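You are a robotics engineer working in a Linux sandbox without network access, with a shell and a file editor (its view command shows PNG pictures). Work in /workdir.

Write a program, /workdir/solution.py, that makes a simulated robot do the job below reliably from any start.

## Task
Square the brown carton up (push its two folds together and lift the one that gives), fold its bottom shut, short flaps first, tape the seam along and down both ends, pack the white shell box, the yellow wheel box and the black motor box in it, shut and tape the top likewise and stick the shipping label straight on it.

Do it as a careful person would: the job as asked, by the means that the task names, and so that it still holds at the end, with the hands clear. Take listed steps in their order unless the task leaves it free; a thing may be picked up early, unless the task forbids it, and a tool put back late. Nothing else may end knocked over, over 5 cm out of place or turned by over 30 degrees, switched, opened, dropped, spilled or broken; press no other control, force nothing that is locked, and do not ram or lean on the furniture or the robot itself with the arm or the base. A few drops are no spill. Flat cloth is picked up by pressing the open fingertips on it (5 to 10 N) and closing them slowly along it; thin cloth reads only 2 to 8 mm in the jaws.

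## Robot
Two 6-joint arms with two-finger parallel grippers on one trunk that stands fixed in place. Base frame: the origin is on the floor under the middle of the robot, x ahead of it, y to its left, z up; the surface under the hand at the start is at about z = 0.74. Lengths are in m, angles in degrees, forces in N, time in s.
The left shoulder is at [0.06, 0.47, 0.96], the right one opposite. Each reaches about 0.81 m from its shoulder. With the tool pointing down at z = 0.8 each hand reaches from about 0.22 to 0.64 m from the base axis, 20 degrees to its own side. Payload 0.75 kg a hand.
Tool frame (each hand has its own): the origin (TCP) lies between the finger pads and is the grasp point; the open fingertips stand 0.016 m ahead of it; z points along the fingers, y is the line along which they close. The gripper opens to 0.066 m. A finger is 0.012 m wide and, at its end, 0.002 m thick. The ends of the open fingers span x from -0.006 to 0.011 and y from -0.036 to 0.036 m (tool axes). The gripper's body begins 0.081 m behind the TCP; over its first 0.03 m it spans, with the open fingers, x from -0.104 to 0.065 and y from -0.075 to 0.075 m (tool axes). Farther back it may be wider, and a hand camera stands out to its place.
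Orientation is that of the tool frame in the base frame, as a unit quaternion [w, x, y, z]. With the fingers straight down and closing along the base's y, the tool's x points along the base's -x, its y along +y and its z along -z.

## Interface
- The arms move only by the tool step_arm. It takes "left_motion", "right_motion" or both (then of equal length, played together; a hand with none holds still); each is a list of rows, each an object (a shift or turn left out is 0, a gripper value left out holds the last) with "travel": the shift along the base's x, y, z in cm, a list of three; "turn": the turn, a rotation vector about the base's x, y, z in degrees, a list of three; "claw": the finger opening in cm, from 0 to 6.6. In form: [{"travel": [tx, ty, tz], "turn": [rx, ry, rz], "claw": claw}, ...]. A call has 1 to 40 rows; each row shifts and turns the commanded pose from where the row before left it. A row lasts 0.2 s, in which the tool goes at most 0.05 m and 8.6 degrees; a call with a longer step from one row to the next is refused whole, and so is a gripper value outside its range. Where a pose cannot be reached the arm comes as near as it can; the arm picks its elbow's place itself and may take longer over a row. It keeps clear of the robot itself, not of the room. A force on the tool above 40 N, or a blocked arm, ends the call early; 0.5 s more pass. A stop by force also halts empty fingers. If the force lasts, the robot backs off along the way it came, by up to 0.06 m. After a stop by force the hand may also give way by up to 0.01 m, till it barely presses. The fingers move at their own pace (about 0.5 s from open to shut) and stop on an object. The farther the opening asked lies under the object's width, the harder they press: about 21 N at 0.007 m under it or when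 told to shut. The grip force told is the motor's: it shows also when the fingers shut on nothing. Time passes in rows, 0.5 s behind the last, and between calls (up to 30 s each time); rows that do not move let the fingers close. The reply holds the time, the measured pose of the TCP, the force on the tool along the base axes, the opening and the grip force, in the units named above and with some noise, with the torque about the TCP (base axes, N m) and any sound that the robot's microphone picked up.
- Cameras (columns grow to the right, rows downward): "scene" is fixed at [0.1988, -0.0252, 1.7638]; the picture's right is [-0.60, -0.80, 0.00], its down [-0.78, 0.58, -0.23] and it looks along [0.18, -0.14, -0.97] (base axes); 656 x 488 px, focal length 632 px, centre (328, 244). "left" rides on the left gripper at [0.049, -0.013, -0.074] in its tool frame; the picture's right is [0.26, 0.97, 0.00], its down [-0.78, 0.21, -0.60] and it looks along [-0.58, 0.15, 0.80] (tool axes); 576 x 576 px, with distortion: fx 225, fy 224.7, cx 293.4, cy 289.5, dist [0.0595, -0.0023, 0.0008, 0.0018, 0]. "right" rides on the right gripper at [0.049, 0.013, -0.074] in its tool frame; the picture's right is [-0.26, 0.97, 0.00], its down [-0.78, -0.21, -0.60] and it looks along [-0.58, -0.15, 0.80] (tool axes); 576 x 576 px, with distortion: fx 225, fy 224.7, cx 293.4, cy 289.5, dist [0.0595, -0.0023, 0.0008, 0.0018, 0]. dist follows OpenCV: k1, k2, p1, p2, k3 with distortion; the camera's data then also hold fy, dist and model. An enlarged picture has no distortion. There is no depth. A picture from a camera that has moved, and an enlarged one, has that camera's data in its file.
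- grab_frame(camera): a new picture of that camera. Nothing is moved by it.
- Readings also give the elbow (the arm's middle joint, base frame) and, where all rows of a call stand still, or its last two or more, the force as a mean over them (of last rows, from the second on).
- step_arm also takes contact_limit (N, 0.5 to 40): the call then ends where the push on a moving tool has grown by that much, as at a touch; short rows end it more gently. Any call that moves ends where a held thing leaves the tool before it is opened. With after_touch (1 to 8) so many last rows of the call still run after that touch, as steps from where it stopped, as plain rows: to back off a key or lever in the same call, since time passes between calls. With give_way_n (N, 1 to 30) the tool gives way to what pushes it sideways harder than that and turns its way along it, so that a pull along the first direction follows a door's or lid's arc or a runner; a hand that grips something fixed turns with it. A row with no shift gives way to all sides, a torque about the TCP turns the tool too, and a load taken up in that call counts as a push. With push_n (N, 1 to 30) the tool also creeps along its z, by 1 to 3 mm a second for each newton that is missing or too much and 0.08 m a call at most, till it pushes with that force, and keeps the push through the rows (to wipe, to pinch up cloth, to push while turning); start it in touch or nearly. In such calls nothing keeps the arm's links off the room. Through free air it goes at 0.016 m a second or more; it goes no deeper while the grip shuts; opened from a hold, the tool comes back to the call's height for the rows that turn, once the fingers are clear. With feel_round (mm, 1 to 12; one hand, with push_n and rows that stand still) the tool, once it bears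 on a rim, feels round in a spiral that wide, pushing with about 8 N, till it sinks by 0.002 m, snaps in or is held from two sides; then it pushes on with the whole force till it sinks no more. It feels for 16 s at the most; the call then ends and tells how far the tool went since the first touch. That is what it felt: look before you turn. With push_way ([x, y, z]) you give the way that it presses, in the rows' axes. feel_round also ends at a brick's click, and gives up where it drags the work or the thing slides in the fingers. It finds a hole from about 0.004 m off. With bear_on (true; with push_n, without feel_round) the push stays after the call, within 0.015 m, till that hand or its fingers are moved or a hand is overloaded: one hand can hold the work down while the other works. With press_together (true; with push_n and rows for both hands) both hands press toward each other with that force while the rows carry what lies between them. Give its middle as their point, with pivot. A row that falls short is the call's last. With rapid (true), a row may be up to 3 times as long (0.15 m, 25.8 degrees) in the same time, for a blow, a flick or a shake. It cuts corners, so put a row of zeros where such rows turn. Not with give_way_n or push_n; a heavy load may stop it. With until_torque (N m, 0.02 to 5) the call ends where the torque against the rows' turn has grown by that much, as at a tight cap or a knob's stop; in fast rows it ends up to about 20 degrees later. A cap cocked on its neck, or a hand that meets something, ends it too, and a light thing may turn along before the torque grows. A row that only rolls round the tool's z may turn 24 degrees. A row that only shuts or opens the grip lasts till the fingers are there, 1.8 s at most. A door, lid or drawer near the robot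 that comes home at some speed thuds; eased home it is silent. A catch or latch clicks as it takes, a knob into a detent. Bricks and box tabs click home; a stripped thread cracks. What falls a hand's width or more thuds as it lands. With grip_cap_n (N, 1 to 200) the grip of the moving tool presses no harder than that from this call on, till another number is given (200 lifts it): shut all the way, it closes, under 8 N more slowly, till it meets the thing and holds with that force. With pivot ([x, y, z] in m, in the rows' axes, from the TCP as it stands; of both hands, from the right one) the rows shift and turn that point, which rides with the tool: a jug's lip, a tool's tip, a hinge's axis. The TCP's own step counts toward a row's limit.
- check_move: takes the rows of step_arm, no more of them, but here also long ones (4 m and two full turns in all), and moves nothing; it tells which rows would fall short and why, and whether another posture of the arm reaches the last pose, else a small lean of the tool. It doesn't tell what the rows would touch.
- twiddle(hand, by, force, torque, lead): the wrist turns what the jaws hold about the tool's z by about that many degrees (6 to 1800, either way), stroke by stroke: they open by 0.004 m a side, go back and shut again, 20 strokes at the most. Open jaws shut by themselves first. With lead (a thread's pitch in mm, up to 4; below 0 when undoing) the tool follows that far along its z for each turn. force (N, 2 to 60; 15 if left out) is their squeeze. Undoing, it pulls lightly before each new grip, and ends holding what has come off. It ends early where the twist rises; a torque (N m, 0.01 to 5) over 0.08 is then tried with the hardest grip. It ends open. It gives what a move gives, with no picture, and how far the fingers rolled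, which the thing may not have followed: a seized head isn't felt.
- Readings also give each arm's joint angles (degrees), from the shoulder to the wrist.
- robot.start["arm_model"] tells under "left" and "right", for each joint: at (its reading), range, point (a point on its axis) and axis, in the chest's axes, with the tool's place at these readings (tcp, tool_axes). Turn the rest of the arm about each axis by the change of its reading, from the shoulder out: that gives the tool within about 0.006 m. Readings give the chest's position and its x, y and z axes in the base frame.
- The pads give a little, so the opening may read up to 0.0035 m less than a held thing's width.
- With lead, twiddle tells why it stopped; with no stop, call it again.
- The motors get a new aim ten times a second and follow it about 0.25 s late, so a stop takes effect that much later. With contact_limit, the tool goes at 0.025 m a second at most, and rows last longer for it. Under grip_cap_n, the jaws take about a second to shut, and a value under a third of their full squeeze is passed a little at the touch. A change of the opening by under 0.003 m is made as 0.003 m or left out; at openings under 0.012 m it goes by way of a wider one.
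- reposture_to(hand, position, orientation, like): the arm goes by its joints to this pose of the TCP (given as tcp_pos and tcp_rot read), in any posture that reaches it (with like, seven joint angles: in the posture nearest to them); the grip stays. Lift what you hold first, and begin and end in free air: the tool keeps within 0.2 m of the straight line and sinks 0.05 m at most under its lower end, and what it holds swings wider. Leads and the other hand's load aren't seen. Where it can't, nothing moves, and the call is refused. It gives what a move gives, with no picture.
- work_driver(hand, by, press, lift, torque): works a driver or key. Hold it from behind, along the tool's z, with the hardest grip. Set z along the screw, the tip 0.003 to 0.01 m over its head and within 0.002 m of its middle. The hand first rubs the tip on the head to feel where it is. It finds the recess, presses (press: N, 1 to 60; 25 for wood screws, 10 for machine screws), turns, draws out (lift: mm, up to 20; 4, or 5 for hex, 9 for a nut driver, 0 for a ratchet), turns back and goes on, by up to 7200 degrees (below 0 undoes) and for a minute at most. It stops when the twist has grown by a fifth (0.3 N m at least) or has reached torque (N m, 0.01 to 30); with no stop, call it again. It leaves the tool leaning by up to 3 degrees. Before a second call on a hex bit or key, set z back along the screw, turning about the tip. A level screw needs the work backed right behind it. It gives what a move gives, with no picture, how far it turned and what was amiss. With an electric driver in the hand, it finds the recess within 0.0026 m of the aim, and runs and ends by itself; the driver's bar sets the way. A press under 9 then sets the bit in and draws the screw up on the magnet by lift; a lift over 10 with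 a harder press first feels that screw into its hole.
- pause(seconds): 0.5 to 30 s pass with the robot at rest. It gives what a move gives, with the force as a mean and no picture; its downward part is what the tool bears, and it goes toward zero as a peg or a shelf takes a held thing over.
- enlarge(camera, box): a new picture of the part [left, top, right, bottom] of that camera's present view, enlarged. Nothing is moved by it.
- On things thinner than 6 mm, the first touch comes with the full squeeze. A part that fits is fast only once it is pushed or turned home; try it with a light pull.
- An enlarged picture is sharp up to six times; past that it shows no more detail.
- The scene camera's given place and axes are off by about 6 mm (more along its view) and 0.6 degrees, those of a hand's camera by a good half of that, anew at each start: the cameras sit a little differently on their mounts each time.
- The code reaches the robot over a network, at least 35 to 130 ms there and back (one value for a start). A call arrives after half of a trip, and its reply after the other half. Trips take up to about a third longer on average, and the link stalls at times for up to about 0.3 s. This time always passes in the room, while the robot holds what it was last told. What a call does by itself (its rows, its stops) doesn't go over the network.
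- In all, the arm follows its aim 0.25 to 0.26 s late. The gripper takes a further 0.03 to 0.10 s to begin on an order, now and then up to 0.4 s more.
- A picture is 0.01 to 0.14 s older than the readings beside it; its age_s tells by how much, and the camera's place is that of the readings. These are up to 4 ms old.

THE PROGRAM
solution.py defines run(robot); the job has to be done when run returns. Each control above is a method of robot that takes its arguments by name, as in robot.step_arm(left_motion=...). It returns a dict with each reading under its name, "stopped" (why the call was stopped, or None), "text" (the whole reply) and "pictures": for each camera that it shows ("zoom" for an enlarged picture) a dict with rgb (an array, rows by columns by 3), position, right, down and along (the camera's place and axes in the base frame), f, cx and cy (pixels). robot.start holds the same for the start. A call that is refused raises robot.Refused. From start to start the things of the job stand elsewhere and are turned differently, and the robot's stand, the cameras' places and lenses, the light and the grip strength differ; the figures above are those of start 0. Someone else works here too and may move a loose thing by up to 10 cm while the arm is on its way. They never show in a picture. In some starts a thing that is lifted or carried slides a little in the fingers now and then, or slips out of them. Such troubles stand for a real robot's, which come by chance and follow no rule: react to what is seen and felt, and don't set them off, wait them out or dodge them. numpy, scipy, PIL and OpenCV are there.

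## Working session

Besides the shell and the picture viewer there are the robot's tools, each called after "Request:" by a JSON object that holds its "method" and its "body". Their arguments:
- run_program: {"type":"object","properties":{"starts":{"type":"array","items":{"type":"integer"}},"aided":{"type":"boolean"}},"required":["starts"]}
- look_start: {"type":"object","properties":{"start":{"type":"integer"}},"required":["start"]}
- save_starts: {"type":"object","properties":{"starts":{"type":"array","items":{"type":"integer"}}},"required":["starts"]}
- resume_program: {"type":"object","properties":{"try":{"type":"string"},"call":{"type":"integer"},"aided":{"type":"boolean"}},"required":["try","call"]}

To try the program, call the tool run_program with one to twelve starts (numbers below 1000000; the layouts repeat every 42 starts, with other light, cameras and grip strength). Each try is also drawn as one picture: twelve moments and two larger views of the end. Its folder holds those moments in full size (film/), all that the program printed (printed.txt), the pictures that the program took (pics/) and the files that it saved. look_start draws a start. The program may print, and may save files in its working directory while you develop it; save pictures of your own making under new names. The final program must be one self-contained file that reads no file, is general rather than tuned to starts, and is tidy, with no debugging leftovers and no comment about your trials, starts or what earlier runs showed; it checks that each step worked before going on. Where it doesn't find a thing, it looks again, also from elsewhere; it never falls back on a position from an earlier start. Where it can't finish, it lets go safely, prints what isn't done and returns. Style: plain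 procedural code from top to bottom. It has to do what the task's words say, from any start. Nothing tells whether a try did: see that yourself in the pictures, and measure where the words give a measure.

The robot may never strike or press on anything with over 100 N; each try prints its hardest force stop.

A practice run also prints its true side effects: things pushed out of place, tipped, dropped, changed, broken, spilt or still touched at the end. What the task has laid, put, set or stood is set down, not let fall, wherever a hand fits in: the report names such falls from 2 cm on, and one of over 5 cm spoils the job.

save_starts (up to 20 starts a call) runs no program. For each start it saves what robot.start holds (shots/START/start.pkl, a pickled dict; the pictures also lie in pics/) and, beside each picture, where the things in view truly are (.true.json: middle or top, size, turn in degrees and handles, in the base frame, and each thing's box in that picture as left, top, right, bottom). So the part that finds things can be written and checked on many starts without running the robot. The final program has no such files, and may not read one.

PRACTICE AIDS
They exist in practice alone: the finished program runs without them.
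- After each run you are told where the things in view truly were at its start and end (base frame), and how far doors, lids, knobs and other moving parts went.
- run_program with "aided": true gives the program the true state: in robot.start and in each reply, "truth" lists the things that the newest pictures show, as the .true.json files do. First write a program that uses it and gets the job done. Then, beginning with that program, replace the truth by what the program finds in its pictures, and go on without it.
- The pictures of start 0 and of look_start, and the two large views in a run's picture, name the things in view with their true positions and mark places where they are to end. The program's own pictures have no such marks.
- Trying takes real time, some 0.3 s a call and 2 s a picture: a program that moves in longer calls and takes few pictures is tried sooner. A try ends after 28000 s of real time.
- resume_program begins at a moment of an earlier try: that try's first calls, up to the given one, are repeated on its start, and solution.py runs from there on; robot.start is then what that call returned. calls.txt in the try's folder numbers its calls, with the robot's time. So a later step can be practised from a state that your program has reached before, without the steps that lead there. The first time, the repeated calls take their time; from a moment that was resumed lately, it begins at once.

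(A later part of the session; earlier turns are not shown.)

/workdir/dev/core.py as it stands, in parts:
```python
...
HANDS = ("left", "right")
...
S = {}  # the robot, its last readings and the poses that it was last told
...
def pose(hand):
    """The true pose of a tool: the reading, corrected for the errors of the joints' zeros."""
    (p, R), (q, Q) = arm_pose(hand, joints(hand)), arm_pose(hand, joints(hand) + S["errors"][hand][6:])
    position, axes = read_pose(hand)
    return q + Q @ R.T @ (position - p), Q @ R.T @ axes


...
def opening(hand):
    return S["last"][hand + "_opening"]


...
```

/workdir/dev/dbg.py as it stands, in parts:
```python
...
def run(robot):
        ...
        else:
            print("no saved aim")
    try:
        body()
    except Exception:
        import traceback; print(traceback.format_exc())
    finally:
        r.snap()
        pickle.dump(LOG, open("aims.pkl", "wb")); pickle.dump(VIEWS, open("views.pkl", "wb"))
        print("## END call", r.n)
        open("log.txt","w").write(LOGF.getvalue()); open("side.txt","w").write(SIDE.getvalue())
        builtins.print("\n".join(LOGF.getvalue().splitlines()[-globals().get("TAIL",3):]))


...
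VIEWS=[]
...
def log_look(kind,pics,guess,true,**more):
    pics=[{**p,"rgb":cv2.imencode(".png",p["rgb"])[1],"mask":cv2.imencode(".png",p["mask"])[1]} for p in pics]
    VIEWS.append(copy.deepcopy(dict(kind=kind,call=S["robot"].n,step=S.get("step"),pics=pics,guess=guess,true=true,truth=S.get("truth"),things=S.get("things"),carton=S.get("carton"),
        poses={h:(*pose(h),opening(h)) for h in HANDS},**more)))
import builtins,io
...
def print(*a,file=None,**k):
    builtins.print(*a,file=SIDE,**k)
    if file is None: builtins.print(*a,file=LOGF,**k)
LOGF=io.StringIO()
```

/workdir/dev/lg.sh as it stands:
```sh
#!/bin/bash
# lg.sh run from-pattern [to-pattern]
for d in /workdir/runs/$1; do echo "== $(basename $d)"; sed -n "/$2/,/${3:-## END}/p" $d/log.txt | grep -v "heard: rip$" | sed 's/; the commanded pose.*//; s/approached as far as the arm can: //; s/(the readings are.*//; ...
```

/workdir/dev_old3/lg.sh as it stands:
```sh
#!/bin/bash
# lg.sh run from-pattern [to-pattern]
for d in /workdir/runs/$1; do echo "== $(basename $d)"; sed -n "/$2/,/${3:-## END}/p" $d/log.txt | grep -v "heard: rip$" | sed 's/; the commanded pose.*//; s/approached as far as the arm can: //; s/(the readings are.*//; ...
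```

Request:
{"method": "run_program", "body": {"starts": [0,5,10,16,19,24,32,33], "aided": true}}

```text
start 0: the program ran to its end; ended at 1457 s after 890 calls; force stops 1, the hardest at 46 N; side effects: sold shell is still touched; sold wheels is still touched; sold motor is still touched; picture: runs/121_start0/film.png
truly, at the start (base frame, m): brown carton middle [0.361, -0.189, 0.742], turned -67.0 degrees; white shell box middle [0.282, 0.018, 0.774], turned -160.0 degrees; brown carton inside top [0.32, -0.206, 0.818], turned -67.0 degrees; yellow wheel box middle [0.316, 0.117, 0.755], turned 4.0 degrees; black motor box middle [0.331, 0.189, 0.758], turned -32.0 degrees; shipping label middle [0.459, 0.133, 0.815], turned -82.0 degrees; label feeder middle [0.496, 0.138, 0.777], turned -82.0 degrees; brown carton left top flap middle [0.426, -0.123, 0.748], turned to 0.0 degrees (shut 90.0, open 0.0); brown carton back wall middle [0.42, -0.327, 0.751], turned to 178.0 degrees (shut 90.0, open 0.0); brown carton left wall middle [0.348, -0.156, 0.748], turned to 2.0 degrees (shut 90.0, open 0.0); brown carton back top flap middle [0.502, -0.292, 0.751], turned to 0.0 degrees (shut 90.0, open 0.0); brown carton back bottom flap middle [0.338, -0.361, 0.751], turned to 0.0 degrees (shut 90.0, open 0.0); brown carton front top flap middle [0.443, -0.154, 0.742], turned to 0.0 degrees (shut 90.0, open 0.0); brown carton left bottom flap middle [0.269, -0.19, 0.748], turned to 0.0 degrees (shut 90.0, open 0.0); red tape gun middle [0.389, -0.549, 0.769], turned 7.0 degrees; brown carton front bottom flap middle [0.28, -0.223, 0.742], turned to 0.0 degrees (shut 90.0, open 0.0)
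truly, at the end (base frame, m): brown carton middle [0.36, -0.023, 0.866], turned 143.0 degrees; white shell box middle [-0.087, 0.0, 0.867], turned 89.0 degrees; brown carton inside top [0.314, -0.085, 0.911], turned 143.0 degrees; yellow wheel box middle [-0.001, 0.041, 0.848], turned -91.0 degrees; black motor box middle [0.003, -0.069, 0.851], turned -91.0 degrees; shipping label middle [0.459, 0.133, 0.815], turned -82.0 degrees; brown carton back bottom flap middle [0.291, -0.115, 0.917], turned to 89.6 degrees (shut 90.0, open 0.0); brown carton front bottom flap middle [0.337, -0.054, 0.918], turned to 88.5 degrees (shut 90.0, open 0.0); brown carton left bottom flap middle [0.373, -0.129, 0.913], turned to 89.7 degrees (shut 90.0, open 0.0); brown carton right bottom flap middle [0.255, -0.041, 0.913], turned to 89.7 degrees (shut 90.0, open 0.0); brown carton back wall middle [0.268, -0.146, 0.866], turned to 90.3 degrees (shut 90.0, open 0.0); brown carton left wall middle [0.403, -0.152, 0.866], turned to 89.7 degrees (shut 90.0, open 0.0); brown carton right wall middle [0.224, -0.018, 0.866], turned to 89.7 degrees (shut 90.0, open 0.0); brown carton back top flap middle [0.267, -0.147, 0.778], turned to -0.4 degrees (shut 90.0, open 0.0); brown carton left top flap middle [0.403, -0.152, 0.781], turned to 0.0 degrees (shut 90.0, open 0.0); brown carton front top flap middle [0.357, -0.028, 0.777], turned to 8.0 degrees (shut 90.0, open 0.0)
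truly, parts that move: brown carton left top flap turns from 90 (shut) to 0 (open) degrees: 0 at the start, 0 to 0 on the way, 0 at the end; brown carton back wall turns from 90 (shut) to 0 (open) degrees: 178 at the start, 45 to 178 on the way, 90.3 at the end; brown carton left wall turns from 90 (shut) to 0 (open) degrees: 2 at the start, 2 to 135 on the way, 89.7 at the end; brown carton back top flap turns from 90 (shut) to 0 (open) degrees: 0 at the start, -2.7 to 2 on the way, -0.4 at the end; brown carton back bottom flap turns from 90 (shut) to 0 (open) degrees: 0 at the start, -8.5 to 90.3 on the way, 89.6 at the end; brown carton front top flap turns from 90 (shut) to 0 (open) degrees: 0 at the start, -1.4 to 18.5 on the way, 8 at the end; brown carton left bottom flap turns from 90 (shut) to 0 (open) degrees: 0 at the start, 0 to 108.2 on the way, 89.7 at the end; brown carton front bottom flap turns from 90 (shut) to 0 (open) degrees: 0 at the start, -0.8 to 88.5 on the way, 88.5 at the end
TROUBLE in seal the carton doesn't stay shut
## END call 890

start 5: the program ran to its end; ended at 1359 s after 740 calls; force stops 0; side effects: none; picture: runs/121_start5/film.png
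truly, at the start (base frame, m): brown carton middle [0.451, -0.072, 0.742], turned -71.0 degrees; white shell box middle [0.386, 0.126, 0.774], turned -28.0 degrees; brown carton inside top [0.408, -0.086, 0.818], turned -71.0 degrees; yellow wheel box middle [0.476, 0.252, 0.755], turned 143.0 degrees; black motor box middle [0.359, 0.292, 0.758], turned 179.0 degrees; shipping label middle [0.587, 0.213, 0.815], turned -89.0 degrees; brown carton left bottom flap middle [0.359, -0.066, 0.748], turned to 0.0 degrees (shut 90.0, open 0.0); brown carton front bottom flap middle [0.366, -0.1, 0.742], turned to 0.0 degrees (shut 90.0, open 0.0); brown carton left wall middle [0.439, -0.038, 0.748], turned to 2.0 degrees (shut 90.0, open 0.0); brown carton back bottom flap middle [0.414, -0.242, 0.751], turned to 0.0 degrees (shut 90.0, open 0.0); brown carton left top flap middle [0.52, -0.011, 0.748], turned to 0.0 degrees (shut 90.0, open 0.0); brown carton front top flap middle [0.535, -0.043, 0.742], turned to 0.0 degrees (shut 90.0, open 0.0); brown carton back wall middle [0.499, -0.214, 0.751], turned to 178.0 degrees (shut 90.0, open 0.0); brown carton back top flap middle [0.583, -0.185, 0.751], turned to 0.0 degrees (shut 90.0, open 0.0); label feeder middle [0.625, 0.214, 0.777], turned -89.0 degrees; red tote middle [0.475, 0.52, 0.754], turned -90.0 degrees
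truly, at the end (base frame, m): brown carton middle [0.31, -0.174, 0.792], turned 137.0 degrees; shipping label middle [0.587, 0.213, 0.815], turned -89.0 degrees; brown carton back top flap middle [0.386, -0.087, 0.843], turned to 89.8 degrees (shut 90.0, open 0.0); brown carton right top flap middle [0.309, -0.065, 0.839], turned to 90.0 degrees (shut 90.0, open 0.0); brown carton left top flap middle [0.414, -0.168, 0.839], turned to 90.0 degrees (shut 90.0, open 0.0); brown carton front top flap middle [0.337, -0.146, 0.843], turned to 90.3 degrees (shut 90.0, open 0.0); brown carton back wall middle [0.412, -0.059, 0.792], turned to 91.8 degrees (shut 90.0, open 0.0); brown carton right wall middle [0.28, -0.04, 0.792], turned to 88.2 degrees (shut 90.0, open 0.0); brown carton left wall middle [0.443, -0.193, 0.792], turned to 88.2 degrees (shut 90.0, open 0.0); brown carton left bottom flap middle [0.414, -0.168, 0.745], turned to 89.7 degrees (shut 90.0, open 0.0); red tape gun middle [0.488, -0.449, 0.769], turned 12.0 degrees; label feeder middle [0.625, 0.214, 0.777], turned -89.0 degrees
truly, parts that move: brown carton left bottom flap turns from 90 (shut) to 0 (open) degrees: 0 at the start, 0 to 112.8 on the way, 89.7 at the end; brown carton front bottom flap turns from 90 (shut) to 0 (open) degrees: 0 at the start, 0 to 90.3 on the way, 90.1 at the end; brown carton left wall turns from 90 (shut) to 0 (open) degrees: 2 at the start, 2 to 135 on the way, 88.2 at the end; brown carton back bottom flap turns from 90 (shut) to 0 (open) degrees: 0 at the start, -7.4 to 90.4 on the way, 90 at the end; brown carton left top flap turns from 90 (shut) to 0 (open) degrees: 0 at the start, 0 to 107.1 on the way, 90 at the end; brown carton front top flap turns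 from 90 (shut) to 0 (open) degrees: 0 at the start, -100.3 to 90.4 on the way, 90.3 at the end; brown carton back wall turns from 90 (shut) to 0 (open) degrees: 178 at the start, 45 to 178 on the way, 91.8 at the end; brown carton back top flap turns from 90 (shut) to 0 (open) degrees: 0 at the start, -96.5 to 90.3 on the way, 89.8 at the end
TROUBLE in seal2 the carton doesn't stay shut
## END call 740

start 10: the simulator could not run this start; take another

start 16: the program ran to its end; ended at 1061 s after 596 calls; force stops 0; side effects: sold shell is still touched; sold wheels is still touched; sold motor is still touched; picture: runs/121_start16/film.png
truly, at the start (base frame, m): brown carton middle [0.345, -0.249, 0.742], turned -65.0 degrees; white shell box middle [0.482, -0.036, 0.774], turned -12.0 degrees; brown carton inside top [0.304, -0.268, 0.818], turned -65.0 degrees; yellow wheel box middle [0.308, 0.053, 0.755], turned -8.0 degrees; black motor box middle [0.375, 0.129, 0.758], turned 121.0 degrees; shipping label middle [0.469, 0.096, 0.815], turned -89.0 degrees; brown carton back wall middle [0.407, -0.386, 0.751], turned to 178.0 degrees (shut 90.0, open 0.0); label feeder middle [0.507, 0.096, 0.777], turned -89.0 degrees; brown carton back bottom flap middle [0.326, -0.423, 0.751], turned to 0.0 degrees (shut 90.0, open 0.0); brown carton left top flap middle [0.407, -0.182, 0.748], turned to 0.0 degrees (shut 90.0, open 0.0); brown carton back top flap middle [0.488, -0.349, 0.751], turned to 0.0 degrees (shut 90.0, open 0.0); brown carton left wall middle [0.33, -0.218, 0.748], turned to 2.0 degrees (shut 90.0, open 0.0); brown carton front top flap middle [0.425, -0.212, 0.742], turned to 0.0 degrees (shut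 90.0, open 0.0); red tape gun middle [0.439, -0.599, 0.769], turned 7.0 degrees; brown carton front bottom flap middle [0.264, -0.287, 0.742], turned to 0.0 degrees (shut 90.0, open 0.0); brown carton left bottom flap middle [0.253, -0.253, 0.748], turned to 0.0 degrees (shut 90.0, open 0.0)
truly, at the end (base frame, m): brown carton middle [0.341, -0.003, 0.866], turned 153.0 degrees; white shell box middle [-0.088, 0.004, 0.867], turned 90.0 degrees; brown carton inside top [0.307, -0.072, 0.911], turned 153.0 degrees; yellow wheel box middle [0.004, 0.046, 0.848], turned -90.0 degrees; black motor box middle [0.002, -0.067, 0.851], turned 90.0 degrees; shipping label middle [0.469, 0.096, 0.815], turned -89.0 degrees; brown carton front bottom flap middle [0.324, -0.037, 0.917], turned to 89.9 degrees (shut 90.0, open 0.0); brown carton back bottom flap middle [0.292, -0.108, 0.917], turned to 90.3 degrees (shut 90.0, open 0.0); brown carton right bottom flap middle [0.243, -0.039, 0.913], turned to 90.0 degrees (shut 90.0, open 0.0); brown carton left bottom flap middle [0.373, -0.107, 0.913], turned to 90.0 degrees (shut 90.0, open 0.0); brown carton back wall middle [0.275, -0.142, 0.866], turned to 88.8 degrees (shut 90.0, open 0.0); brown carton right wall middle [0.208, -0.022, 0.866], turned to 91.2 degrees (shut 90.0, open 0.0); brown carton left wall middle [0.408, -0.123, 0.866], turned to 91.2 degrees (shut 90.0, open 0.0); brown carton front top flap middle [0.341, -0.004, 0.778], turned to 1.6 degrees (shut 90.0, open 0.0); brown carton back top flap middle [0.275, -0.142, 0.778], turned to -0.4 degrees (shut 90.0, open 0.0); brown carton left top flap middle [0.408, -0.123, 0.782], turned to -0.0 degrees (shut 90.0, open 0.0)
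truly, parts that move: brown carton back wall turns from 90 (shut) to 0 (open) degrees: 178 at the start, 45 to 178 on the way, 88.8 at the end; brown carton back bottom flap turns from 90 (shut) to 0 (open) degrees: 0 at the start, -8.8 to 90.3 on the way, 90.3 at the end; brown carton left top flap turns from 90 (shut) to 0 (open) degrees: 0 at the start, 0 to 0 on the way, -0 at the end; brown carton back top flap turns from 90 (shut) to 0 (open) degrees: 0 at the start, -4.2 to 5.3 on the way, -0.4 at the end; brown carton left wall turns from 90 (shut) to 0 (open) degrees: 2 at the start, 2 to 135 on the way, 91.2 at the end; brown carton front top flap turns from 90 (shut) to 0 (open) degrees: 0 at the start, -1.5 to 7.9 on the way, 1.6 at the end; brown carton front bottom flap turns from 90 (shut) to 0 (open) degrees: 0 at the start, 0 to 90.3 on the way, 89.9 at the end; brown carton left bottom flap turns from 90 (shut) to 0 (open) degrees: 0 at the start, 0 to 108.3 on the way, 90 at the end
TROUBLE in seal the carton doesn't stay shut
## END call 596

start 19: the program ran to its end; ended at 809 s after 445 calls; force stops 0; side effects: sold shell is still touched; sold wheels is still touched; sold motor is still touched; picture: runs/121_start19/film.png
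truly, at the start (base frame, m): brown carton middle [0.42, -0.207, 0.742], turned -97.0 degrees; white shell box middle [0.414, -0.018, 0.774], turned -8.0 degrees; brown carton inside top [0.376, -0.202, 0.818], turned -97.0 degrees; yellow wheel box middle [0.259, -0.031, 0.755], turned 23.0 degrees; black motor box middle [0.329, 0.097, 0.758], turned -133.0 degrees; shipping label middle [0.473, 0.102, 0.815], turned -83.0 degrees; label feeder middle [0.511, 0.107, 0.777], turned -83.0 degrees; brown carton left bottom flap middle [0.34, -0.162, 0.748], turned to 0.0 degrees (shut 90.0, open 0.0); brown carton left wall middle [0.424, -0.172, 0.748], turned to 2.0 degrees (shut 90.0, open 0.0); brown carton back wall middle [0.403, -0.356, 0.751], turned to 178.0 degrees (shut 90.0, open 0.0); brown carton back bottom flap middle [0.315, -0.346, 0.751], turned to 0.0 degrees (shut 90.0, open 0.0); brown carton front bottom flap middle [0.332, -0.197, 0.742], turned to 0.0 degrees (shut 90.0, open 0.0); brown carton back top flap middle [0.491, -0.366, 0.751], turned to 0.0 degrees (shut 90.0, open 0.0); red tote middle [0.375, 0.37, 0.754], turned -90.0 degrees; brown carton left top flap middle [0.509, -0.181, 0.748], turned to 0.0 degrees (shut 90.0, open 0.0); brown carton front top flap middle [0.508, -0.217, 0.742], turned to 0.0 degrees (shut 90.0, open 0.0)
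truly, at the end (base frame, m): brown carton middle [0.411, -0.082, 0.866], turned 137.0 degrees; white shell box middle [-0.079, -0.001, 0.867], turned 90.0 degrees; brown carton inside top [0.359, -0.138, 0.911], turned 137.0 degrees; yellow wheel box middle [0.009, 0.044, 0.848], turned -90.0 degrees; black motor box middle [0.009, -0.067, 0.851], turned 90.0 degrees; shipping label middle [0.473, 0.102, 0.815], turned -83.0 degrees; brown carton right bottom flap middle [0.302, -0.088, 0.913], turned to 90.0 degrees (shut 90.0, open 0.0); brown carton front bottom flap middle [0.385, -0.11, 0.917], turned to 90.1 degrees (shut 90.0, open 0.0); brown carton left bottom flap middle [0.412, -0.185, 0.913], turned to 90.0 degrees (shut 90.0, open 0.0); brown carton back bottom flap middle [0.328, -0.163, 0.917], turned to 90.3 degrees (shut 90.0, open 0.0); brown carton right wall middle [0.274, -0.061, 0.866], turned to 87.5 degrees (shut 90.0, open 0.0); brown carton back wall middle [0.303, -0.191, 0.866], turned to 92.5 degrees (shut 90.0, open 0.0); brown carton left wall middle [0.439, -0.212, 0.866], turned to 87.5 degrees (shut 90.0, open 0.0); brown carton right top flap middle [0.275, -0.061, 0.782], turned to 0.0 degrees (shut 90.0, open 0.0); brown carton left top flap middle [0.439, -0.212, 0.782], turned to -0.0 degrees (shut 90.0, open 0.0); brown carton back top flap middle [0.303, -0.191, 0.778], turned to 0.0 degrees (shut 90.0, open 0.0)
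truly, parts that move: brown carton left bottom flap turns from 90 (shut) to 0 (open) degrees: 0 at the start, 0 to 110.4 on the way, 90 at the end; brown carton left wall turns from 90 (shut) to 0 (open) degrees: 2 at the start, 2 to 135 on the way, 87.5 at the end; brown carton back wall turns from 90 (shut) to 0 (open) degrees: 178 at the start, 45 to 178 on the way, 92.5 at the end; brown carton back bottom flap turns from 90 (shut) to 0 (open) degrees: 0 at the start, -9 to 90.4 on the way, 90.3 at the end; brown carton front bottom flap turns from 90 (shut) to 0 (open) degrees: 0 at the start, 0 to 90.3 on the way, 90.1 at the end; brown carton back top flap turns from 90 (shut) to 0 (open) degrees: 0 at the start, -4.2 to 1.9 on the way, 0 at the end; brown carton left top flap turns from 90 (shut) to 0 (open) degrees: 0 at the start, 0 to 0 on the way, -0 at the end; brown carton front top flap turns from 90 (shut) to 0 (open) degrees: 0 at the start, -1.3 to 4.9 on the way, 0.8 at the end
TROUBLE in seal the carton doesn't stay shut
## END call 445

start 24: the program ran to its end; ended at 402 s after 193 calls; force stops 0; side effects: parcel right bottom is still touched; parcel front bottom is still touched; sold shell is still touched; sold wheels is still touched; sold motor is still touched; picture: runs/121_start24/film.png
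truly, at the start (base frame, m): brown carton middle [0.479, -0.199, 0.742], turned -72.0 degrees; white shell box middle [0.446, -0.015, 0.774], turned 11.0 degrees; brown carton inside top [0.436, -0.213, 0.818], turned -72.0 degrees; yellow wheel box middle [0.362, 0.071, 0.755], turned 180.0 degrees; black motor box middle [0.439, 0.146, 0.758], turned 7.0 degrees; shipping label middle [0.533, 0.105, 0.815], turned -86.0 degrees; brown carton left bottom flap middle [0.387, -0.192, 0.748], turned to 0.0 degrees (shut 90.0, open 0.0); brown carton front bottom flap middle [0.394, -0.226, 0.742], turned to 0.0 degrees (shut 90.0, open 0.0); brown carton left wall middle [0.468, -0.166, 0.748], turned to 2.0 degrees (shut 90.0, open 0.0); brown carton back bottom flap middle [0.441, -0.369, 0.751], turned to 0.0 degrees (shut 90.0, open 0.0); brown carton left top flap middle [0.548, -0.139, 0.748], turned to 0.0 degrees (shut 90.0, open 0.0); brown carton back wall middle [0.525, -0.341, 0.751], turned to 178.0 degrees (shut 90.0, open 0.0); brown carton front top flap middle [0.563, -0.171, 0.742], turned to 0.0 degrees (shut 90.0, open 0.0); label feeder middle [0.571, 0.107, 0.777], turned -86.0 degrees; brown carton back top flap middle [0.609, -0.314, 0.751], turned to 0.0 degrees (shut 90.0, open 0.0); red tote middle [0.475, 0.42, 0.754], turned -90.0 degrees
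truly, at the end (base frame, m): brown carton middle [0.428, -0.098, 0.879], turned 142.0 degrees; white shell box middle [-0.077, 0.0, 0.867], turned 89.0 degrees; brown carton inside top [0.376, -0.154, 0.923], turned 142.0 degrees; yellow wheel box middle [0.007, 0.044, 0.848], turned 90.0 degrees; black motor box middle [0.008, -0.065, 0.851], turned -90.0 degrees; shipping label middle [0.533, 0.105, 0.815], turned -86.0 degrees; brown carton right bottom flap middle [0.321, -0.109, 0.903], turned to 109.9 degrees (shut 90.0, open 0.0); brown carton front bottom flap middle [0.4, -0.119, 0.946], turned to 63.6 degrees (shut 90.0, open 0.0); brown carton right wall middle [0.295, -0.091, 0.865], turned to 91.6 degrees (shut 90.0, open 0.0); brown carton back bottom flap middle [0.339, -0.2, 0.964], turned to 27.7 degrees (shut 90.0, open 0.0); brown carton back wall middle [0.337, -0.221, 0.88], turned to 88.4 degrees (shut 90.0, open 0.0); brown carton left bottom flap middle [0.435, -0.201, 0.937], turned to 87.2 degrees (shut 90.0, open 0.0); brown carton right top flap middle [0.304, -0.098, 0.781], turned to 0.0 degrees (shut 90.0, open 0.0); brown carton front top flap middle [0.435, -0.107, 0.791], turned to 4.8 degrees (shut 90.0, open 0.0); brown carton left wall middle [0.47, -0.228, 0.894], turned to 91.6 degrees (shut 90.0, open 0.0); brown carton back top flap middle [0.345, -0.228, 0.792], turned to 0.1 degrees (shut 90.0, open 0.0)
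truly, parts that move: brown carton left bottom flap turns from 90 (shut) to 0 (open) degrees: 0 at the start, 0 to 112.6 on the way, 87.2 at the end; brown carton front bottom flap turns from 90 (shut) to 0 (open) degrees: 0 at the start, 0 to 63.6 on the way, 63.6 at the end; brown carton left wall turns from 90 (shut) to 0 (open) degrees: 2 at the start, 2 to 135 on the way, 91.6 at the end; brown carton back bottom flap turns from 90 (shut) to 0 (open) degrees: 0 at the start, -7.4 to 57.7 on the way, 27.7 at the end; brown carton left top flap turns from 90 (shut) to 0 (open) degrees: 0 at the start, 0 to 0 on the way, -0 at the end; brown carton back wall turns from 90 (shut) to 0 (open) degrees: 178 at the start, 45 to 178 on the way, 88.4 at the end; brown carton front top flap turns from 90 (shut) to 0 (open) degrees: 0 at the start, -0.3 to 4.8 on the way, 4.8 at the end; brown carton back top flap turns from 90 (shut) to 0 (open) degrees: 0 at the start, -0.6 to 0.1 on the way, 0.1 at the end
TROUBLE in seal the carton can't be found
## END call 193

start 32: the program did not end by itself; ended at 735 s after 439 calls; force stops 0; side effects: sold shell is still touched; sold wheels is still touched; sold motor is still touched; picture: runs/121_start32/film.png
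truly, at the start (base frame, m): brown carton middle [0.424, -0.041, 0.742], turned -67.0 degrees; white shell box middle [0.557, 0.174, 0.774], turned 21.0 degrees; brown carton inside top [0.383, -0.058, 0.818], turned -67.0 degrees; yellow wheel box middle [0.348, 0.156, 0.755], turned 122.0 degrees; black motor box middle [0.368, 0.301, 0.758], turned -63.0 degrees; shipping label middle [0.509, 0.303, 0.815], turned -84.0 degrees; brown carton left bottom flap middle [0.332, -0.041, 0.748], turned to 0.0 degrees (shut 90.0, open 0.0); brown carton front bottom flap middle [0.342, -0.075, 0.742], turned to 0.0 degrees (shut 90.0, open 0.0); brown carton left wall middle [0.41, -0.008, 0.748], turned to 2.0 degrees (shut 90.0, open 0.0); brown carton back bottom flap middle [0.4, -0.213, 0.751], turned to 0.0 degrees (shut 90.0, open 0.0); brown carton back wall middle [0.482, -0.179, 0.751], turned to 178.0 degrees (shut 90.0, open 0.0); brown carton left top flap middle [0.488, 0.025, 0.748], turned to 0.0 degrees (shut 90.0, open 0.0); brown carton front top flap middle [0.506, -0.006, 0.742], turned to 0.0 degrees (shut 90.0, open 0.0); brown carton back top flap middle [0.564, -0.145, 0.751], turned to 0.0 degrees (shut 90.0, open 0.0); label feeder middle [0.547, 0.307, 0.777], turned -84.0 degrees; red tape gun middle [0.489, -0.399, 0.769], turned 7.0 degrees
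truly, at the end (base frame, m): brown carton middle [0.424, -0.084, 0.866], turned 135.0 degrees; white shell box middle [-0.081, -0.002, 0.867], turned -89.0 degrees; brown carton inside top [0.37, -0.138, 0.911], turned 135.0 degrees; yellow wheel box middle [0.005, 0.045, 0.848], turned 90.0 degrees; black motor box middle [0.006, -0.069, 0.851], turned -90.0 degrees; shipping label middle [0.509, 0.303, 0.815], turned -84.0 degrees; brown carton right bottom flap middle [0.315, -0.085, 0.913], turned to 90.0 degrees (shut 90.0, open 0.0); brown carton left bottom flap middle [0.421, -0.188, 0.913], turned to 90.0 degrees (shut 90.0, open 0.0); brown carton front bottom flap middle [0.397, -0.111, 0.917], turned to 90.0 degrees (shut 90.0, open 0.0); brown carton back bottom flap middle [0.339, -0.162, 0.917], turned to 90.3 degrees (shut 90.0, open 0.0); brown carton right wall middle [0.289, -0.057, 0.866], turned to 88.2 degrees (shut 90.0, open 0.0); brown carton left wall middle [0.447, -0.216, 0.866], turned to 88.2 degrees (shut 90.0, open 0.0); brown carton back wall middle [0.312, -0.189, 0.866], turned to 91.8 degrees (shut 90.0, open 0.0); brown carton right top flap middle [0.289, -0.057, 0.782], turned to 0.0 degrees (shut 90.0, open 0.0); brown carton left top flap middle [0.447, -0.216, 0.782], turned to -0.0 degrees (shut 90.0, open 0.0); brown carton back top flap middle [0.312, -0.189, 0.778], turned to 0.0 degrees (shut 90.0, open 0.0)
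truly, parts that move: brown carton left bottom flap turns from 90 (shut) to 0 (open) degrees: 0 at the start, 0 to 108.6 on the way, 90 at the end; brown carton front bottom flap turns from 90 (shut) to 0 (open) degrees: 0 at the start, 0 to 90.3 on the way, 90 at the end; brown carton left wall turns from 90 (shut) to 0 (open) degrees: 2 at the start, 2 to 135 on the way, 88.2 at the end; brown carton back bottom flap turns from 90 (shut) to 0 (open) degrees: 0 at the start, -6.9 to 90.4 on the way, 90.3 at the end; brown carton back wall turns from 90 (shut) to 0 (open) degrees: 178 at the start, 45 to 178 on the way, 91.8 at the end; brown carton left top flap turns from 90 (shut) to 0 (open) degrees: 0 at the start, 0 to 0 on the way, -0 at the end; brown carton front top flap turns from 90 (shut) to 0 (open) degrees: 0 at the start, -1 to 5.9 on the way, 1.7 at the end; brown carton back top flap turns from 90 (shut) to 0 (open) degrees: 0 at the start, -4.4 to 1.7 on the way, 0 at the end

start 33: the simulator could not run this start; take another
```

```bash
cd /workdir; ls runs/121_start32 runs/121_start10 runs/121_start33; cat runs/121_start32/printed.txt | tail; free -g; bash dev/lg.sh "121_start5" "MARK stand" | cut -c1-130
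```

```text
runs/121_start10:
pics
printed.txt
solution.py
texts.txt

runs/121_start32:
aims.pkl
calls.txt
film
film.png
pics
printed.txt
solution.py
texts.txt
views.pkl

runs/121_start33:
pics
printed.txt
solution.py
texts.txt
               total        used        free      shared  buff/cache   available
Mem:               3           0           3           0           0           3
Swap:              0           0           0
== 121_start5
## MARK stand call 136 t=272.6
   std [375 -151 865] -45.9 th91 [61 55 1 -7] q[35] err [1 -5 -1] -0.4 0 [1 0 1 1]
## MARK creased call 146 t=289.2
   std [374 -151 867] -41.2 th88 [88 88 83 28] q[40 36] err [2 -3 1] -0.3 1 [-1 -16 28 0]
   std [379 -145 863] -40.4 th87 [89 89 31 89] q[36 36] err [1 -5 -2] -0.2 0 [-1 -1 0 -1]
   std [375 -151 866] -40.4 th87 [90 90 90 89] q[43] err [3 -4 1] -0.3 0 [0 0 1 -1]
## MARK shut call 198 t=366.6
   gun [401 -481 768] 7 q0.57 err [3 -3 -1] -0.2 moved [1 3 0]
## MARK gun call 211 t=399.4
50 -78
## MARK down call 301 t=464.2
  !! call 305 heard: snap
   whole True
   gun [401 -484 769] 9 q0.57 err [3 -4 0] -0.5 moved [0 -3 1]
   std [375 -151 867] -40.3 th88 [93 91 94 92] q[38] err [3 -4 1] -0.3 0 [3 1 3 2]
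   tape [58 64 69 76 73 85 84] True
## MARK seal call 327 t=516.3
   lie [384 -120 819] -44.4 th93 [0 1 1 2] q[44] err [2 -5 0] -0.2 0 [0 0 0 -]
## MARK laid call 341 t=556.5
   std [371 -153 795] -44.9 th93 [0 1 -12 0] q[40] err [2 -5 2] -0.2 -0 [0 -1 0 -1]
## MARK turn call 359 t=593.5
   std [365 -156 792] -43.0 th92 [0 1 -48 -52] q[40] err [2 -5 -1] -0.3 -0 [0 -1 1 -1]
   black [8 -67 849] -90 q0.47 err [2 -4 -2] -1.0 moved [0 1 3]
   black [423 -169 766] -43 q0.44 err [3 -5 1] -0.3 moved [-4 4 -4]
   std [365 -156 792] -43.1 th92 [0 1 -48 -52] q[41] err [2 -5 -1] -0.3 -0 [0 -1 1 -1]
   yellow [8 47 850] -90 q0.50 err [2 -5 2] -0.2 moved [0 -1 4]
   yellow [357 -100 766] -46 q0.40 err [4 -6 4] -0.1 moved [1 3 -1]
   std [365 -156 792] -43.2 th93 [0 1 -48 -51] q[39] err [2 -5 0] -0.4 -0 [0 -1 1 0]
   white [-82 -2 869] -90 q0.58 err [3 -4 2] -0.2 moved [0 -1 5]
   white [347 -177 785] -43 q0.58 err [4 -6 4] -0.4 moved [-3 -4 0]
   std [365 -156 792] -43.1 th92 [0 1 -48 -52] q[40] err [2 -5 0] -0.3 -0 [0 -1 1 -1]
   std [363 -157 794] -42.2 th93 [0 1 -6 -2] q[36] err [2 -5 1] -0.3 0 [0 -1 0 -2]
## MARK pack call 451 t=857.1
   std [362 -156 792] -41.1 th93 [60 56 -5 -1] q[39] err [2 -4 -1] -0.2 0 [1 0 1 -1]
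## MARK creased call 461 t=875.8
   std [364 -158 792] -40.1 th92 [85 90 58 12] q[38 36] err [3 -4 0] -0.1 -0 [-2 -14 1 -1]
   std [364 -158 790] -39.7 th92 [90 90 18 90] q[40 39] err [2 -5 -2] -0.1 -0 [0 0 1 0]
   std [364 -158 793] -40.3 th92 [88 89 90 88] q[45] err [2 -5 1] -0.2 -0 [-2 -1 0 -2]
## MARK shut call 515 t=976.5
   gun [402 -484 769] 10 q0.58 err [4 -4 0] -0.4 moved [1 0 0]
## MARK gun call 529 t=1016.3
50 -68
  !! call 612 heard: snap, rip
## MARK down call 613 t=1112.3
  !! call 617 heard: snap
   whole False
   gun [403 -489 769] 12 q0.58 err [3 -3 0] -0.0 moved [1 -6 0]
   std [364 -158 792] -40.5 th92 [88 88 89 88] q[38] err [3 -5 0] -0.3 0 [-2 -2 -1 -2]
   tape [74 76 78 81 79 87 85] True
   std [364 -158 792] -40.4 th92 [91 90 91 90] q[39 28 28] err [3 -5 1] -0.3 -0 [1 0 1 -1]
   std [370 -151 792] -40.9 th92 [91 12 88 28] q[39] err [3 -5 0] 0.0 0 [1 -78 -2 -62]
   std [364 -145 792] -42.0 th92 [89 90 89 89] q[39 29 28] err [2 -5 0] -0.4 0 [-1 0 -1 -1]
   std [370 -141 792] -41.9 th93 [92 88 88 25] q[39] err [4 -5 0] -0.2 1 [2 -2 -2 -65]
   std [364 -134 792] -42.9 th92 [90 88 89 87] q[36 29 28] err [3 -5 0] -0.4 -0 [0 -2 -1 -3]
   std [370 -129 792] -42.7 th93 [87 17 89 24] q[37] err [4 -5 0] -0.1 1 [-3 -73 -1 -66]
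   std [364 -121 792] -43.6 th92 [89 91 89 87] q[33 29 27] err [2 -5 0] -0.3 -0 [-1 1 -1 -4]
TROUBLE in seal2 the carton doesn't stay shut
## END call 740
```

```bash
cd /workdir; dmesg 2>/dev/null | tail -5; for s in 10 32 33; do echo == $s; cat runs/121_start$s/printed.txt | tail -3; grep -c "^---" runs/121_start$s/texts.txt; ls -l --time-style=full-iso runs/121_start$s/ | awk '{print $5,$7,$9}' | cut -c1-60; done; ls -l --time-style=full-iso runs/120_start29/pics/*.png | awk '{print $7,$9}' | sed 's/\.[0-9]* runs.*pics./ /' | head -100 | paste - - - - - ; for s in 0 5 16 19 24; do ls -l --time-style=full-iso runs/121_start$s/{solution.py,log.txt,views.pkl} | awk '{printf "%s %s ", $5, substr($7,1,8)}'; ls runs/121_start$s/pics/*.png | wc -l; done
```

```text
== 10
338
  
12288 19:58:45.635120203 pics
0 19:40:15.217462565 printed.txt
98504 19:40:14.541888184 solution.py
195087 19:59:24.956984965 texts.txt
== 32
439
  
1868991 20:21:56.880984965 aims.pkl
9172 00:00:00.000000000 calls.txt
4096 20:23:12.400984965 film
1424470 00:00:00.000000000 film.png
12288 20:21:56.844984965 pics
0 19:40:15.131612833 printed.txt
98504 19:40:14.428811665 solution.py
263559 20:21:56.860984965 texts.txt
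419832922 20:22:08.320984965 views.pkl
== 33
377
  
12288 20:12:20.000984965 pics
0 19:40:14.913303778 printed.txt
98504 19:40:14.228751360 solution.py
219493 20:12:20.032984965 texts.txt
00:00:00 232_right.png	00:00:00 236_right.png	00:00:00 247_right.png	00:00:00 251_right.png	00:00:00 253_scene.png
00:00:00 254_zoom.png	00:00:00 255_right.png	00:00:00 257_zoom.png	00:00:00 258_right.png	00:00:00 260_zoom.png
00:00:00 262_zoom.png	00:00:00 264_zoom.png	00:00:00 266_zoom.png	00:00:00 267_right.png	00:00:00 269_zoom.png
00:00:00 271_zoom.png	00:00:00 273_zoom.png	00:00:00 275_zoom.png	00:00:00 276_right.png	00:00:00 278_zoom.png
00:00:00 279_right.png	00:00:00 281_zoom.png	00:00:00 282_right.png	00:00:00 284_zoom.png	00:00:00 288_right.png
00:00:00 290_zoom.png	00:00:00 291_right.png	00:00:00 293_zoom.png	00:00:00 294_right.png	00:00:00 296_zoom.png
00:00:00 298_right.png	00:00:00 300_zoom.png	00:00:00 302_zoom.png	00:00:00 303_right.png	00:00:00 305_zoom.png
00:00:00 306_right.png	00:00:00 308_zoom.png	00:00:00 310_zoom.png	00:00:00 312_zoom.png	00:00:00 314_zoom.png
00:00:00 316_zoom.png	00:00:00 318_zoom.png	00:00:00 321_zoom.png	00:00:00 323_zoom.png	00:00:00 325_zoom.png
00:00:00 327_zoom.png	00:00:00 329_zoom.png	00:00:00 331_zoom.png	00:00:00 333_zoom.png	00:00:00 335_zoom.png
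00:00:00 337_zoom.png	00:00:00 339_zoom.png	00:00:00 340_right.png	00:00:00 342_zoom.png	00:00:00 356_right.png
00:00:00 361_left.png	00:00:00 362_right.png	00:00:00 366_left.png	00:00:00 367_right.png	00:00:00 380_left.png
00:00:00 381_right.png	00:00:00 400_left.png	00:00:00 401_right.png		
4832 20:54:05 98504 19:40:13 1268097871 20:54:05 310
4638 20:41:33 98504 19:40:51 1083210707 20:41:33 206
3560 20:33:56 98504 19:40:49 888390971 20:33:56 182
2972 20:23:47 98504 19:40:52 670299079 20:23:47 127
1851 19:53:57 98504 19:40:52 275574110 19:53:57 49
```

```bash
cd /workdir; python3 - <<'E'
s=open('dev/dbg.py').read()
s=s.replace('''    pics=[{**p,"rgb":cv2.imencode(".png",p["rgb"])[1],"mask":cv2.imencode(".png",p["mask"])[1]} for p in pics]
    VIEWS.append(copy.deepcopy(dict(kind=kind,call=S["robot"].n,step=S.get("step"),pics=pics,guess=guess,true=true,truth=S.get("truth"),things=S.get("things"),carton=S.get("carton"),
        poses={h:(*pose(h),opening(h)) for h in HANDS},**more)))''','''    pics=[{**{k:v for k,v in p.items() if k!="edges"},"rgb":cv2.imencode(".png",p["rgb"])[1],"mask":cv2.imencode(".png",p["mask"])[1]} for p in pics]
    os.makedirs("views",exist_ok=True); VIEWS.append(0)
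    pickle.dump(dict(kind=kind,call=S["robot"].n,step=S.get("step"),pics=pics,guess=guess,true=true,truth=S.get("truth"),things=S.get("things"),carton=S.get("carton"),
        poses={h:(*pose(h),opening(h)) for h in HANDS},**more),open("views/%03d.pkl"%len(VIEWS),"wb"))''')
s=s.replace('''; pickle.dump(VIEWS, open("views.pkl", "wb"))''','')
s=s.replace('''    if file is None: builtins.print(*a,file=LOGF,**k)''','''    if file is None: builtins.print(*a,file=LOGF,**k)
    with open("live.txt","a") as f: builtins.print(*a,file=f,**k)''')
open('dev/dbg.py','w').write(s)
E
cat dev/pt.py | cut -c1-220; for s in 0 16 19 24; do bash dev/lg.sh "121_start$s" "MARK stand" | cut -c1-120 | grep -v "heard: snap$" | head -48; done
```

```text
import sys,time,pickle; sys.path.insert(0,'/workdir/dev')
exec("".join(open('/workdir/dev/%s.py'%p).read() for p in "core kin plan close cal look fit boxes flat shapes find tape flip pack label".split()))
from looks import *
np.set_printoptions(precision=3,suppress=True,linewidth=200)
def draw(pic,shape,x,up=2,colour=(0,255,0)):
    im=cv2.resize(pic["rgb"],None,fx=up,fy=up,interpolation=cv2.INTER_CUBIC)
    px=traced(shape,np.array(x,float),np.ones(len(x))*1e-3,pic)[0]+0.5
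    for u,v in px: cv2.circle(im,(int(round((u*up-0.5)*16)),int(round((v*up-0.5)*16))),12,colour,-1,cv2.LINE_AA,4)
    return im
def numbers(c): return np.r_[c["middle"]-c["axes"][2,1]*0.075*sin(c["shear"])*UP,bearing(c["axes"][:,0]),c["shear"],np.nan_to_num(c["flaps"])]

def ints(v,k=1): return "["+" ".join("-" if np.isnan(a) else "%d"%round(a*k) for a in v)+"]"
== 121_start0
## MARK stand call 156 t=307.7
   std [373 -149 866] -45.0 th89 [55 58 -2 -7] q[37] err [5 4 -1] 0.7 0 [-2 0 -1 1]
## MARK creased call 168 t=324.9
  !! call 180 stopped in row 1 (right hand): the held thing left the tool
   std [372 -148 864] -40.7 th91 [86 89 56 27] q[41 41] err [7 5 -2] 0.5 -0 [-1 -13 1 0]
   std [375 -142 864] -39.0 th90 [90 90 30 91] q[43 43] err [6 4 -2] 0.7 0 [0 0 -1 1]
   std [374 -145 865] -38.9 th90 [88 12 89 87] q[46] err [7 5 -1] 0.7 0 [-2 -78 1 -3]
## MARK shut call 228 t=406.6
   gun [309 -572 767] 8 q0.62 err [11 6 -2] 0.9 moved [2 1 -3]
## MARK gun call 243 t=440.0
50 -78
   GUN NOT SEEN q0.14
   GUN NOT SEEN q0.18
   GUN NOT SEEN q0.14
   GUN NOT SEEN q0.17
   GUN NOT SEEN q0.16
## MARK down call 327 t=502.2
   whole False
   gun [314 -573 767] 9 q0.61 err [11 5 -2] 0.7 moved [5 0 0]
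   std [372 -145 866] -38.6 th90 [88 88 89 89] q[41] err [6 5 0] 0.5 0 [-2 -1 1 0]
   tape [0 0 0 0 0 0 82] False
   std [372 -144 866] -38.6 th90 [90 89 90 90] q[42 42 36] err [6 5 0] 0.5 0 [1 -1 2 1]
   std [373 -145 864] -38.4 th90 [90 89 88 88] q[44] err [7 5 -2] 0.7 0 [0 -1 1 -2]
## MARK shut call 389 t=617.7
   gun [314 -573 767] 9 q0.62 err [11 5 -2] 0.8 moved [0 0 0]
## MARK gun call 403 t=686.3
50 -78
  !! call 444 heard: snap, rip
## MARK down call 491 t=813.1
   whole False
   gun [321 -575 767] 10 q0.61 err [11 6 -2] 0.6 moved [7 -3 0]
   std [372 -144 865] -38.8 th90 [88 90 89 88] q[41] err [6 5 -1] 0.5 0 [-2 1 1 -1]
   tape [0 0 38 0 0 82 82] False
   std [372 -144 866] -38.9 th90 [92 89 90 88] q[40 40 40] err [6 5 -1] 0.5 0 [2 0 2 -1]
   std [375 -141 864] -38.8 th90 [88 88 89 87] q[44] err [7 5 -1] 0.7 -0 [-2 -2 1 -2]
## MARK shut call 550 t=931.3
   gun [322 -575 768] 10 q0.62 err [12 6 -1] 0.6 moved [0 0 1]
  !! call 559 stopped in row 6 (right hand): the held thing left the tool
   gun [323 -575 767] 10 q0.62 err [11 5 -2] 1.0 moved [1 1 0]
## MARK gun call 575 t=990.5
50 -78
   GUN NOT SEEN q0.29
## MARK down call 687 t=1112.0
   GUN NOT SEEN q0.09
   whole False
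   gun [335 -573 767] 8 q0.61 err [11 6 -2] 1.0 moved [12 1 0]
   std [320 -81 865] -36.4 th90 [88 89 88 88] q[26 38] err [4 4 -1] 0.2 0 [-2 -1 -1 -1]
== 121_start16
## MARK stand call 169 t=338.1
   std [365 -146 863] -45.0 th89 [57 56 -1 -7] q[34] err [3 -4 -4] -0.3 -0 [0 0 -2 1]
## MARK creased call 181 t=355.3
  !! call 193 stopped in row 1 (right hand): the held thing left the tool
   std [369 -151 871] -41.3 th91 [86 93 60 31] q[35 35] err [5 -3 2] -0.3 -1 [-1 -8 2 4]
   std [358 -125 863] -33.9 th92 [88 87 30 83] q[43 43] err [4 -1 -3] -0.2 -0 [-1 -2 -1 -3]
   std [359 -132 863] -33.5 th91 [90 92 89 88] q[40] err [5 -2 -2] -0.4 -0 [0 2 1 -3]
## MARK shut call 240 t=435.4
   gun [351 -633 764] 7 q0.56 err [3 -5 -5] -0.1 moved [1 -2 -3]
## MARK gun call 255 t=470.4
38 -78
  !! call 295 heard: snap, rip
## MARK down call 339 t=532.3
   GUN NOT SEEN q0.21
   whole False
   gun [360 -637 764] 8 q0.56 err [3 -5 -5] 0.0 moved [9 -4 0]
   std [312 -85 864] -27.9 th91 [92 93 92 91] q[20 34] err [4 -1 -2] 0.2 -0 [2 3 2 1]
   tape [0 4 62 14 0 0 82] False
   std [312 -85 864] -28.2 th91 [89 89 91 89] q[38 36 31] err [4 -1 -2] -0.1 0 [-1 -1 0 -1]
   std [312 -85 864] -28.4 th91 [90 88 90 89] q[34] err [5 -2 -2] -0.4 -0 [0 -2 0 -2]
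## MARK shut call 399 t=710.6
   gun [360 -637 764] 8 q0.57 err [3 -5 -5] -0.0 moved [0 0 0]
## MARK gun call 414 t=749.7
46 -70
  !! call 452 heard: snap, rip
## MARK down call 504 t=879.1
   whole False
   gun [359 -638 764] 7 q0.57 err [2 -4 -5] 0.1 moved [-1 -2 0]
   std [313 -83 863] -28.2 th91 [87 3 49 88] q[32] err [4 -1 -2] -0.0 -0 [-2 -87 -42 -2]
   std [313 -83 864] -28.4 th92 [90 88 91 88] q[35 30 31] err [4 -1 -2] -0.2 0 [0 -2 1 -2]
   std [313 -84 864] -28.4 th91 [88 88 90 60] q[34] err [4 -2 -2] -0.3 -0 [-2 -2 0 -30]
   std [312 -78 863] -27.9 th91 [87 89 89 88] q[37 31 31] err [4 -1 -3] -0.3 0 [-3 -1 -1 -3]
   std [313 -78 864] -28.1 th91 [88 91 90 35] q[34] err [5 -1 -2] -0.4 -0 [-2 1 0 -55]
   std [311 -76 863] -27.2 th92 [90 89 91 86] q[34 29 30] err [3 -3 -3] -0.4 0 [0 -1 1 -4]
TROUBLE in seal the carton doesn't stay shut
## END call 596
== 121_start19
## MARK stand call 157 t=312.4
   std [366 -146 863] -44.3 th90 [59 57 0 -6] q[38] err [-4 3 -4] 0.2 0 [0 0 -1 1]
## MARK creased call 169 t=329.9
   std [363 -147 865] -40.6 th88 [88 88 81 29] q[38 39] err [-3 4 -1] 0.3 0 [-1 -17 25 1]
   std [367 -142 862] -40.1 th88 [90 90 31 91] q[43 42] err [-2 3 -4] 0.2 0 [0 0 0 1]
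   std [363 -145 864] -40.1 th88 [88 89 90 89] q[43] err [-2 4 -2] 0.3 0 [-2 -1 1 -1]
## MARK shut call 219 t=401.9
   gun [298 -626 765] 8 q0.60 err [0 2 -4] 0.6 moved [-1 0 -2]
## MARK gun call 232 t=433.8
50 -78
## MARK down call 320 t=494.9
   whole True
   gun [297 -629 766] 8 q0.60 err [0 2 -3] 0.2 moved [-2 -3 1]
   std [363 -143 863] -40.1 th88 [88 88 88 88] q[34] err [-3 5 -3] 0.5 0 [-2 -2 -3 -2]
   tape [0 0 62 63 36 84 84] False
   std [363 -143 863] -40.0 th87 [88 87 88 88] q[34 30 28] err [-3 5 -4] 0.6 -0 [-2 -3 -3 -2]
   std [364 -145 863] -40.1 th89 [88 87 88 28] q[38] err [-1 4 -3] 0.4 1 [-2 -3 -3 -63]
   std [358 -141 862] -41.3 th88 [88 88 88 87] q[31 26 27] err [-4 4 -5] 0.3 1 [-2 -2 -2 -3]
   std [359 -141 863] -41.1 th88 [92 15 87 25] q[36] err [-2 4 -2] 0.3 0 [2 -75 -3 -65]
   std [356 -137 862] -41.9 th88 [88 87 87 87] q[30 26 26] err [-4 4 -4] -0.2 0 [-2 -3 -3 -3]
   std [356 -137 864] -41.8 th87 [89 89 88 25] q[34] err [-3 4 -2] 0.2 -0 [-1 -1 -2 -65]
   std [353 -134 864] -42.4 th88 [92 89 93 88] q[29 27 27 29 26 27] err [-4 3 -2] 0.3 0 [2 -1 2 -2]
TROUBLE in seal the carton doesn't stay shut
## END call 445
== 121_start24
## MARK stand call 152 t=308.0
   std [378 -153 867] -45.0 th90 [58 57 -1 -8] q[40] err [-2 0 1] 0.0 0 [-1 0 -1 0]
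## MARK creased call 164 t=325.3
   NOT FOUND [378 -153 867] -45.0 th90 [58 57 -1 -8] q[23 23 23 22] err [-5 8 -11] -6.6 -2 [-29 -53 -64 -36] TILT 7
   NOT FOUND [378 -153 867] -45.0 th90 [58 57 -1 -8] q[18 21 11 10] err [-5 7 -12] -6.7 -2 [-29 -53 -64 -36] TILT 7
   NOT FOUND [378 -153 867] -45.0 th90 [58 57 -1 -8] q[16 18 17 16] err [-5 7 -12] -6.8 -2 [-29 -53 -64 -36] TILT 7
TROUBLE in seal the carton can't be found
## END call 193
```

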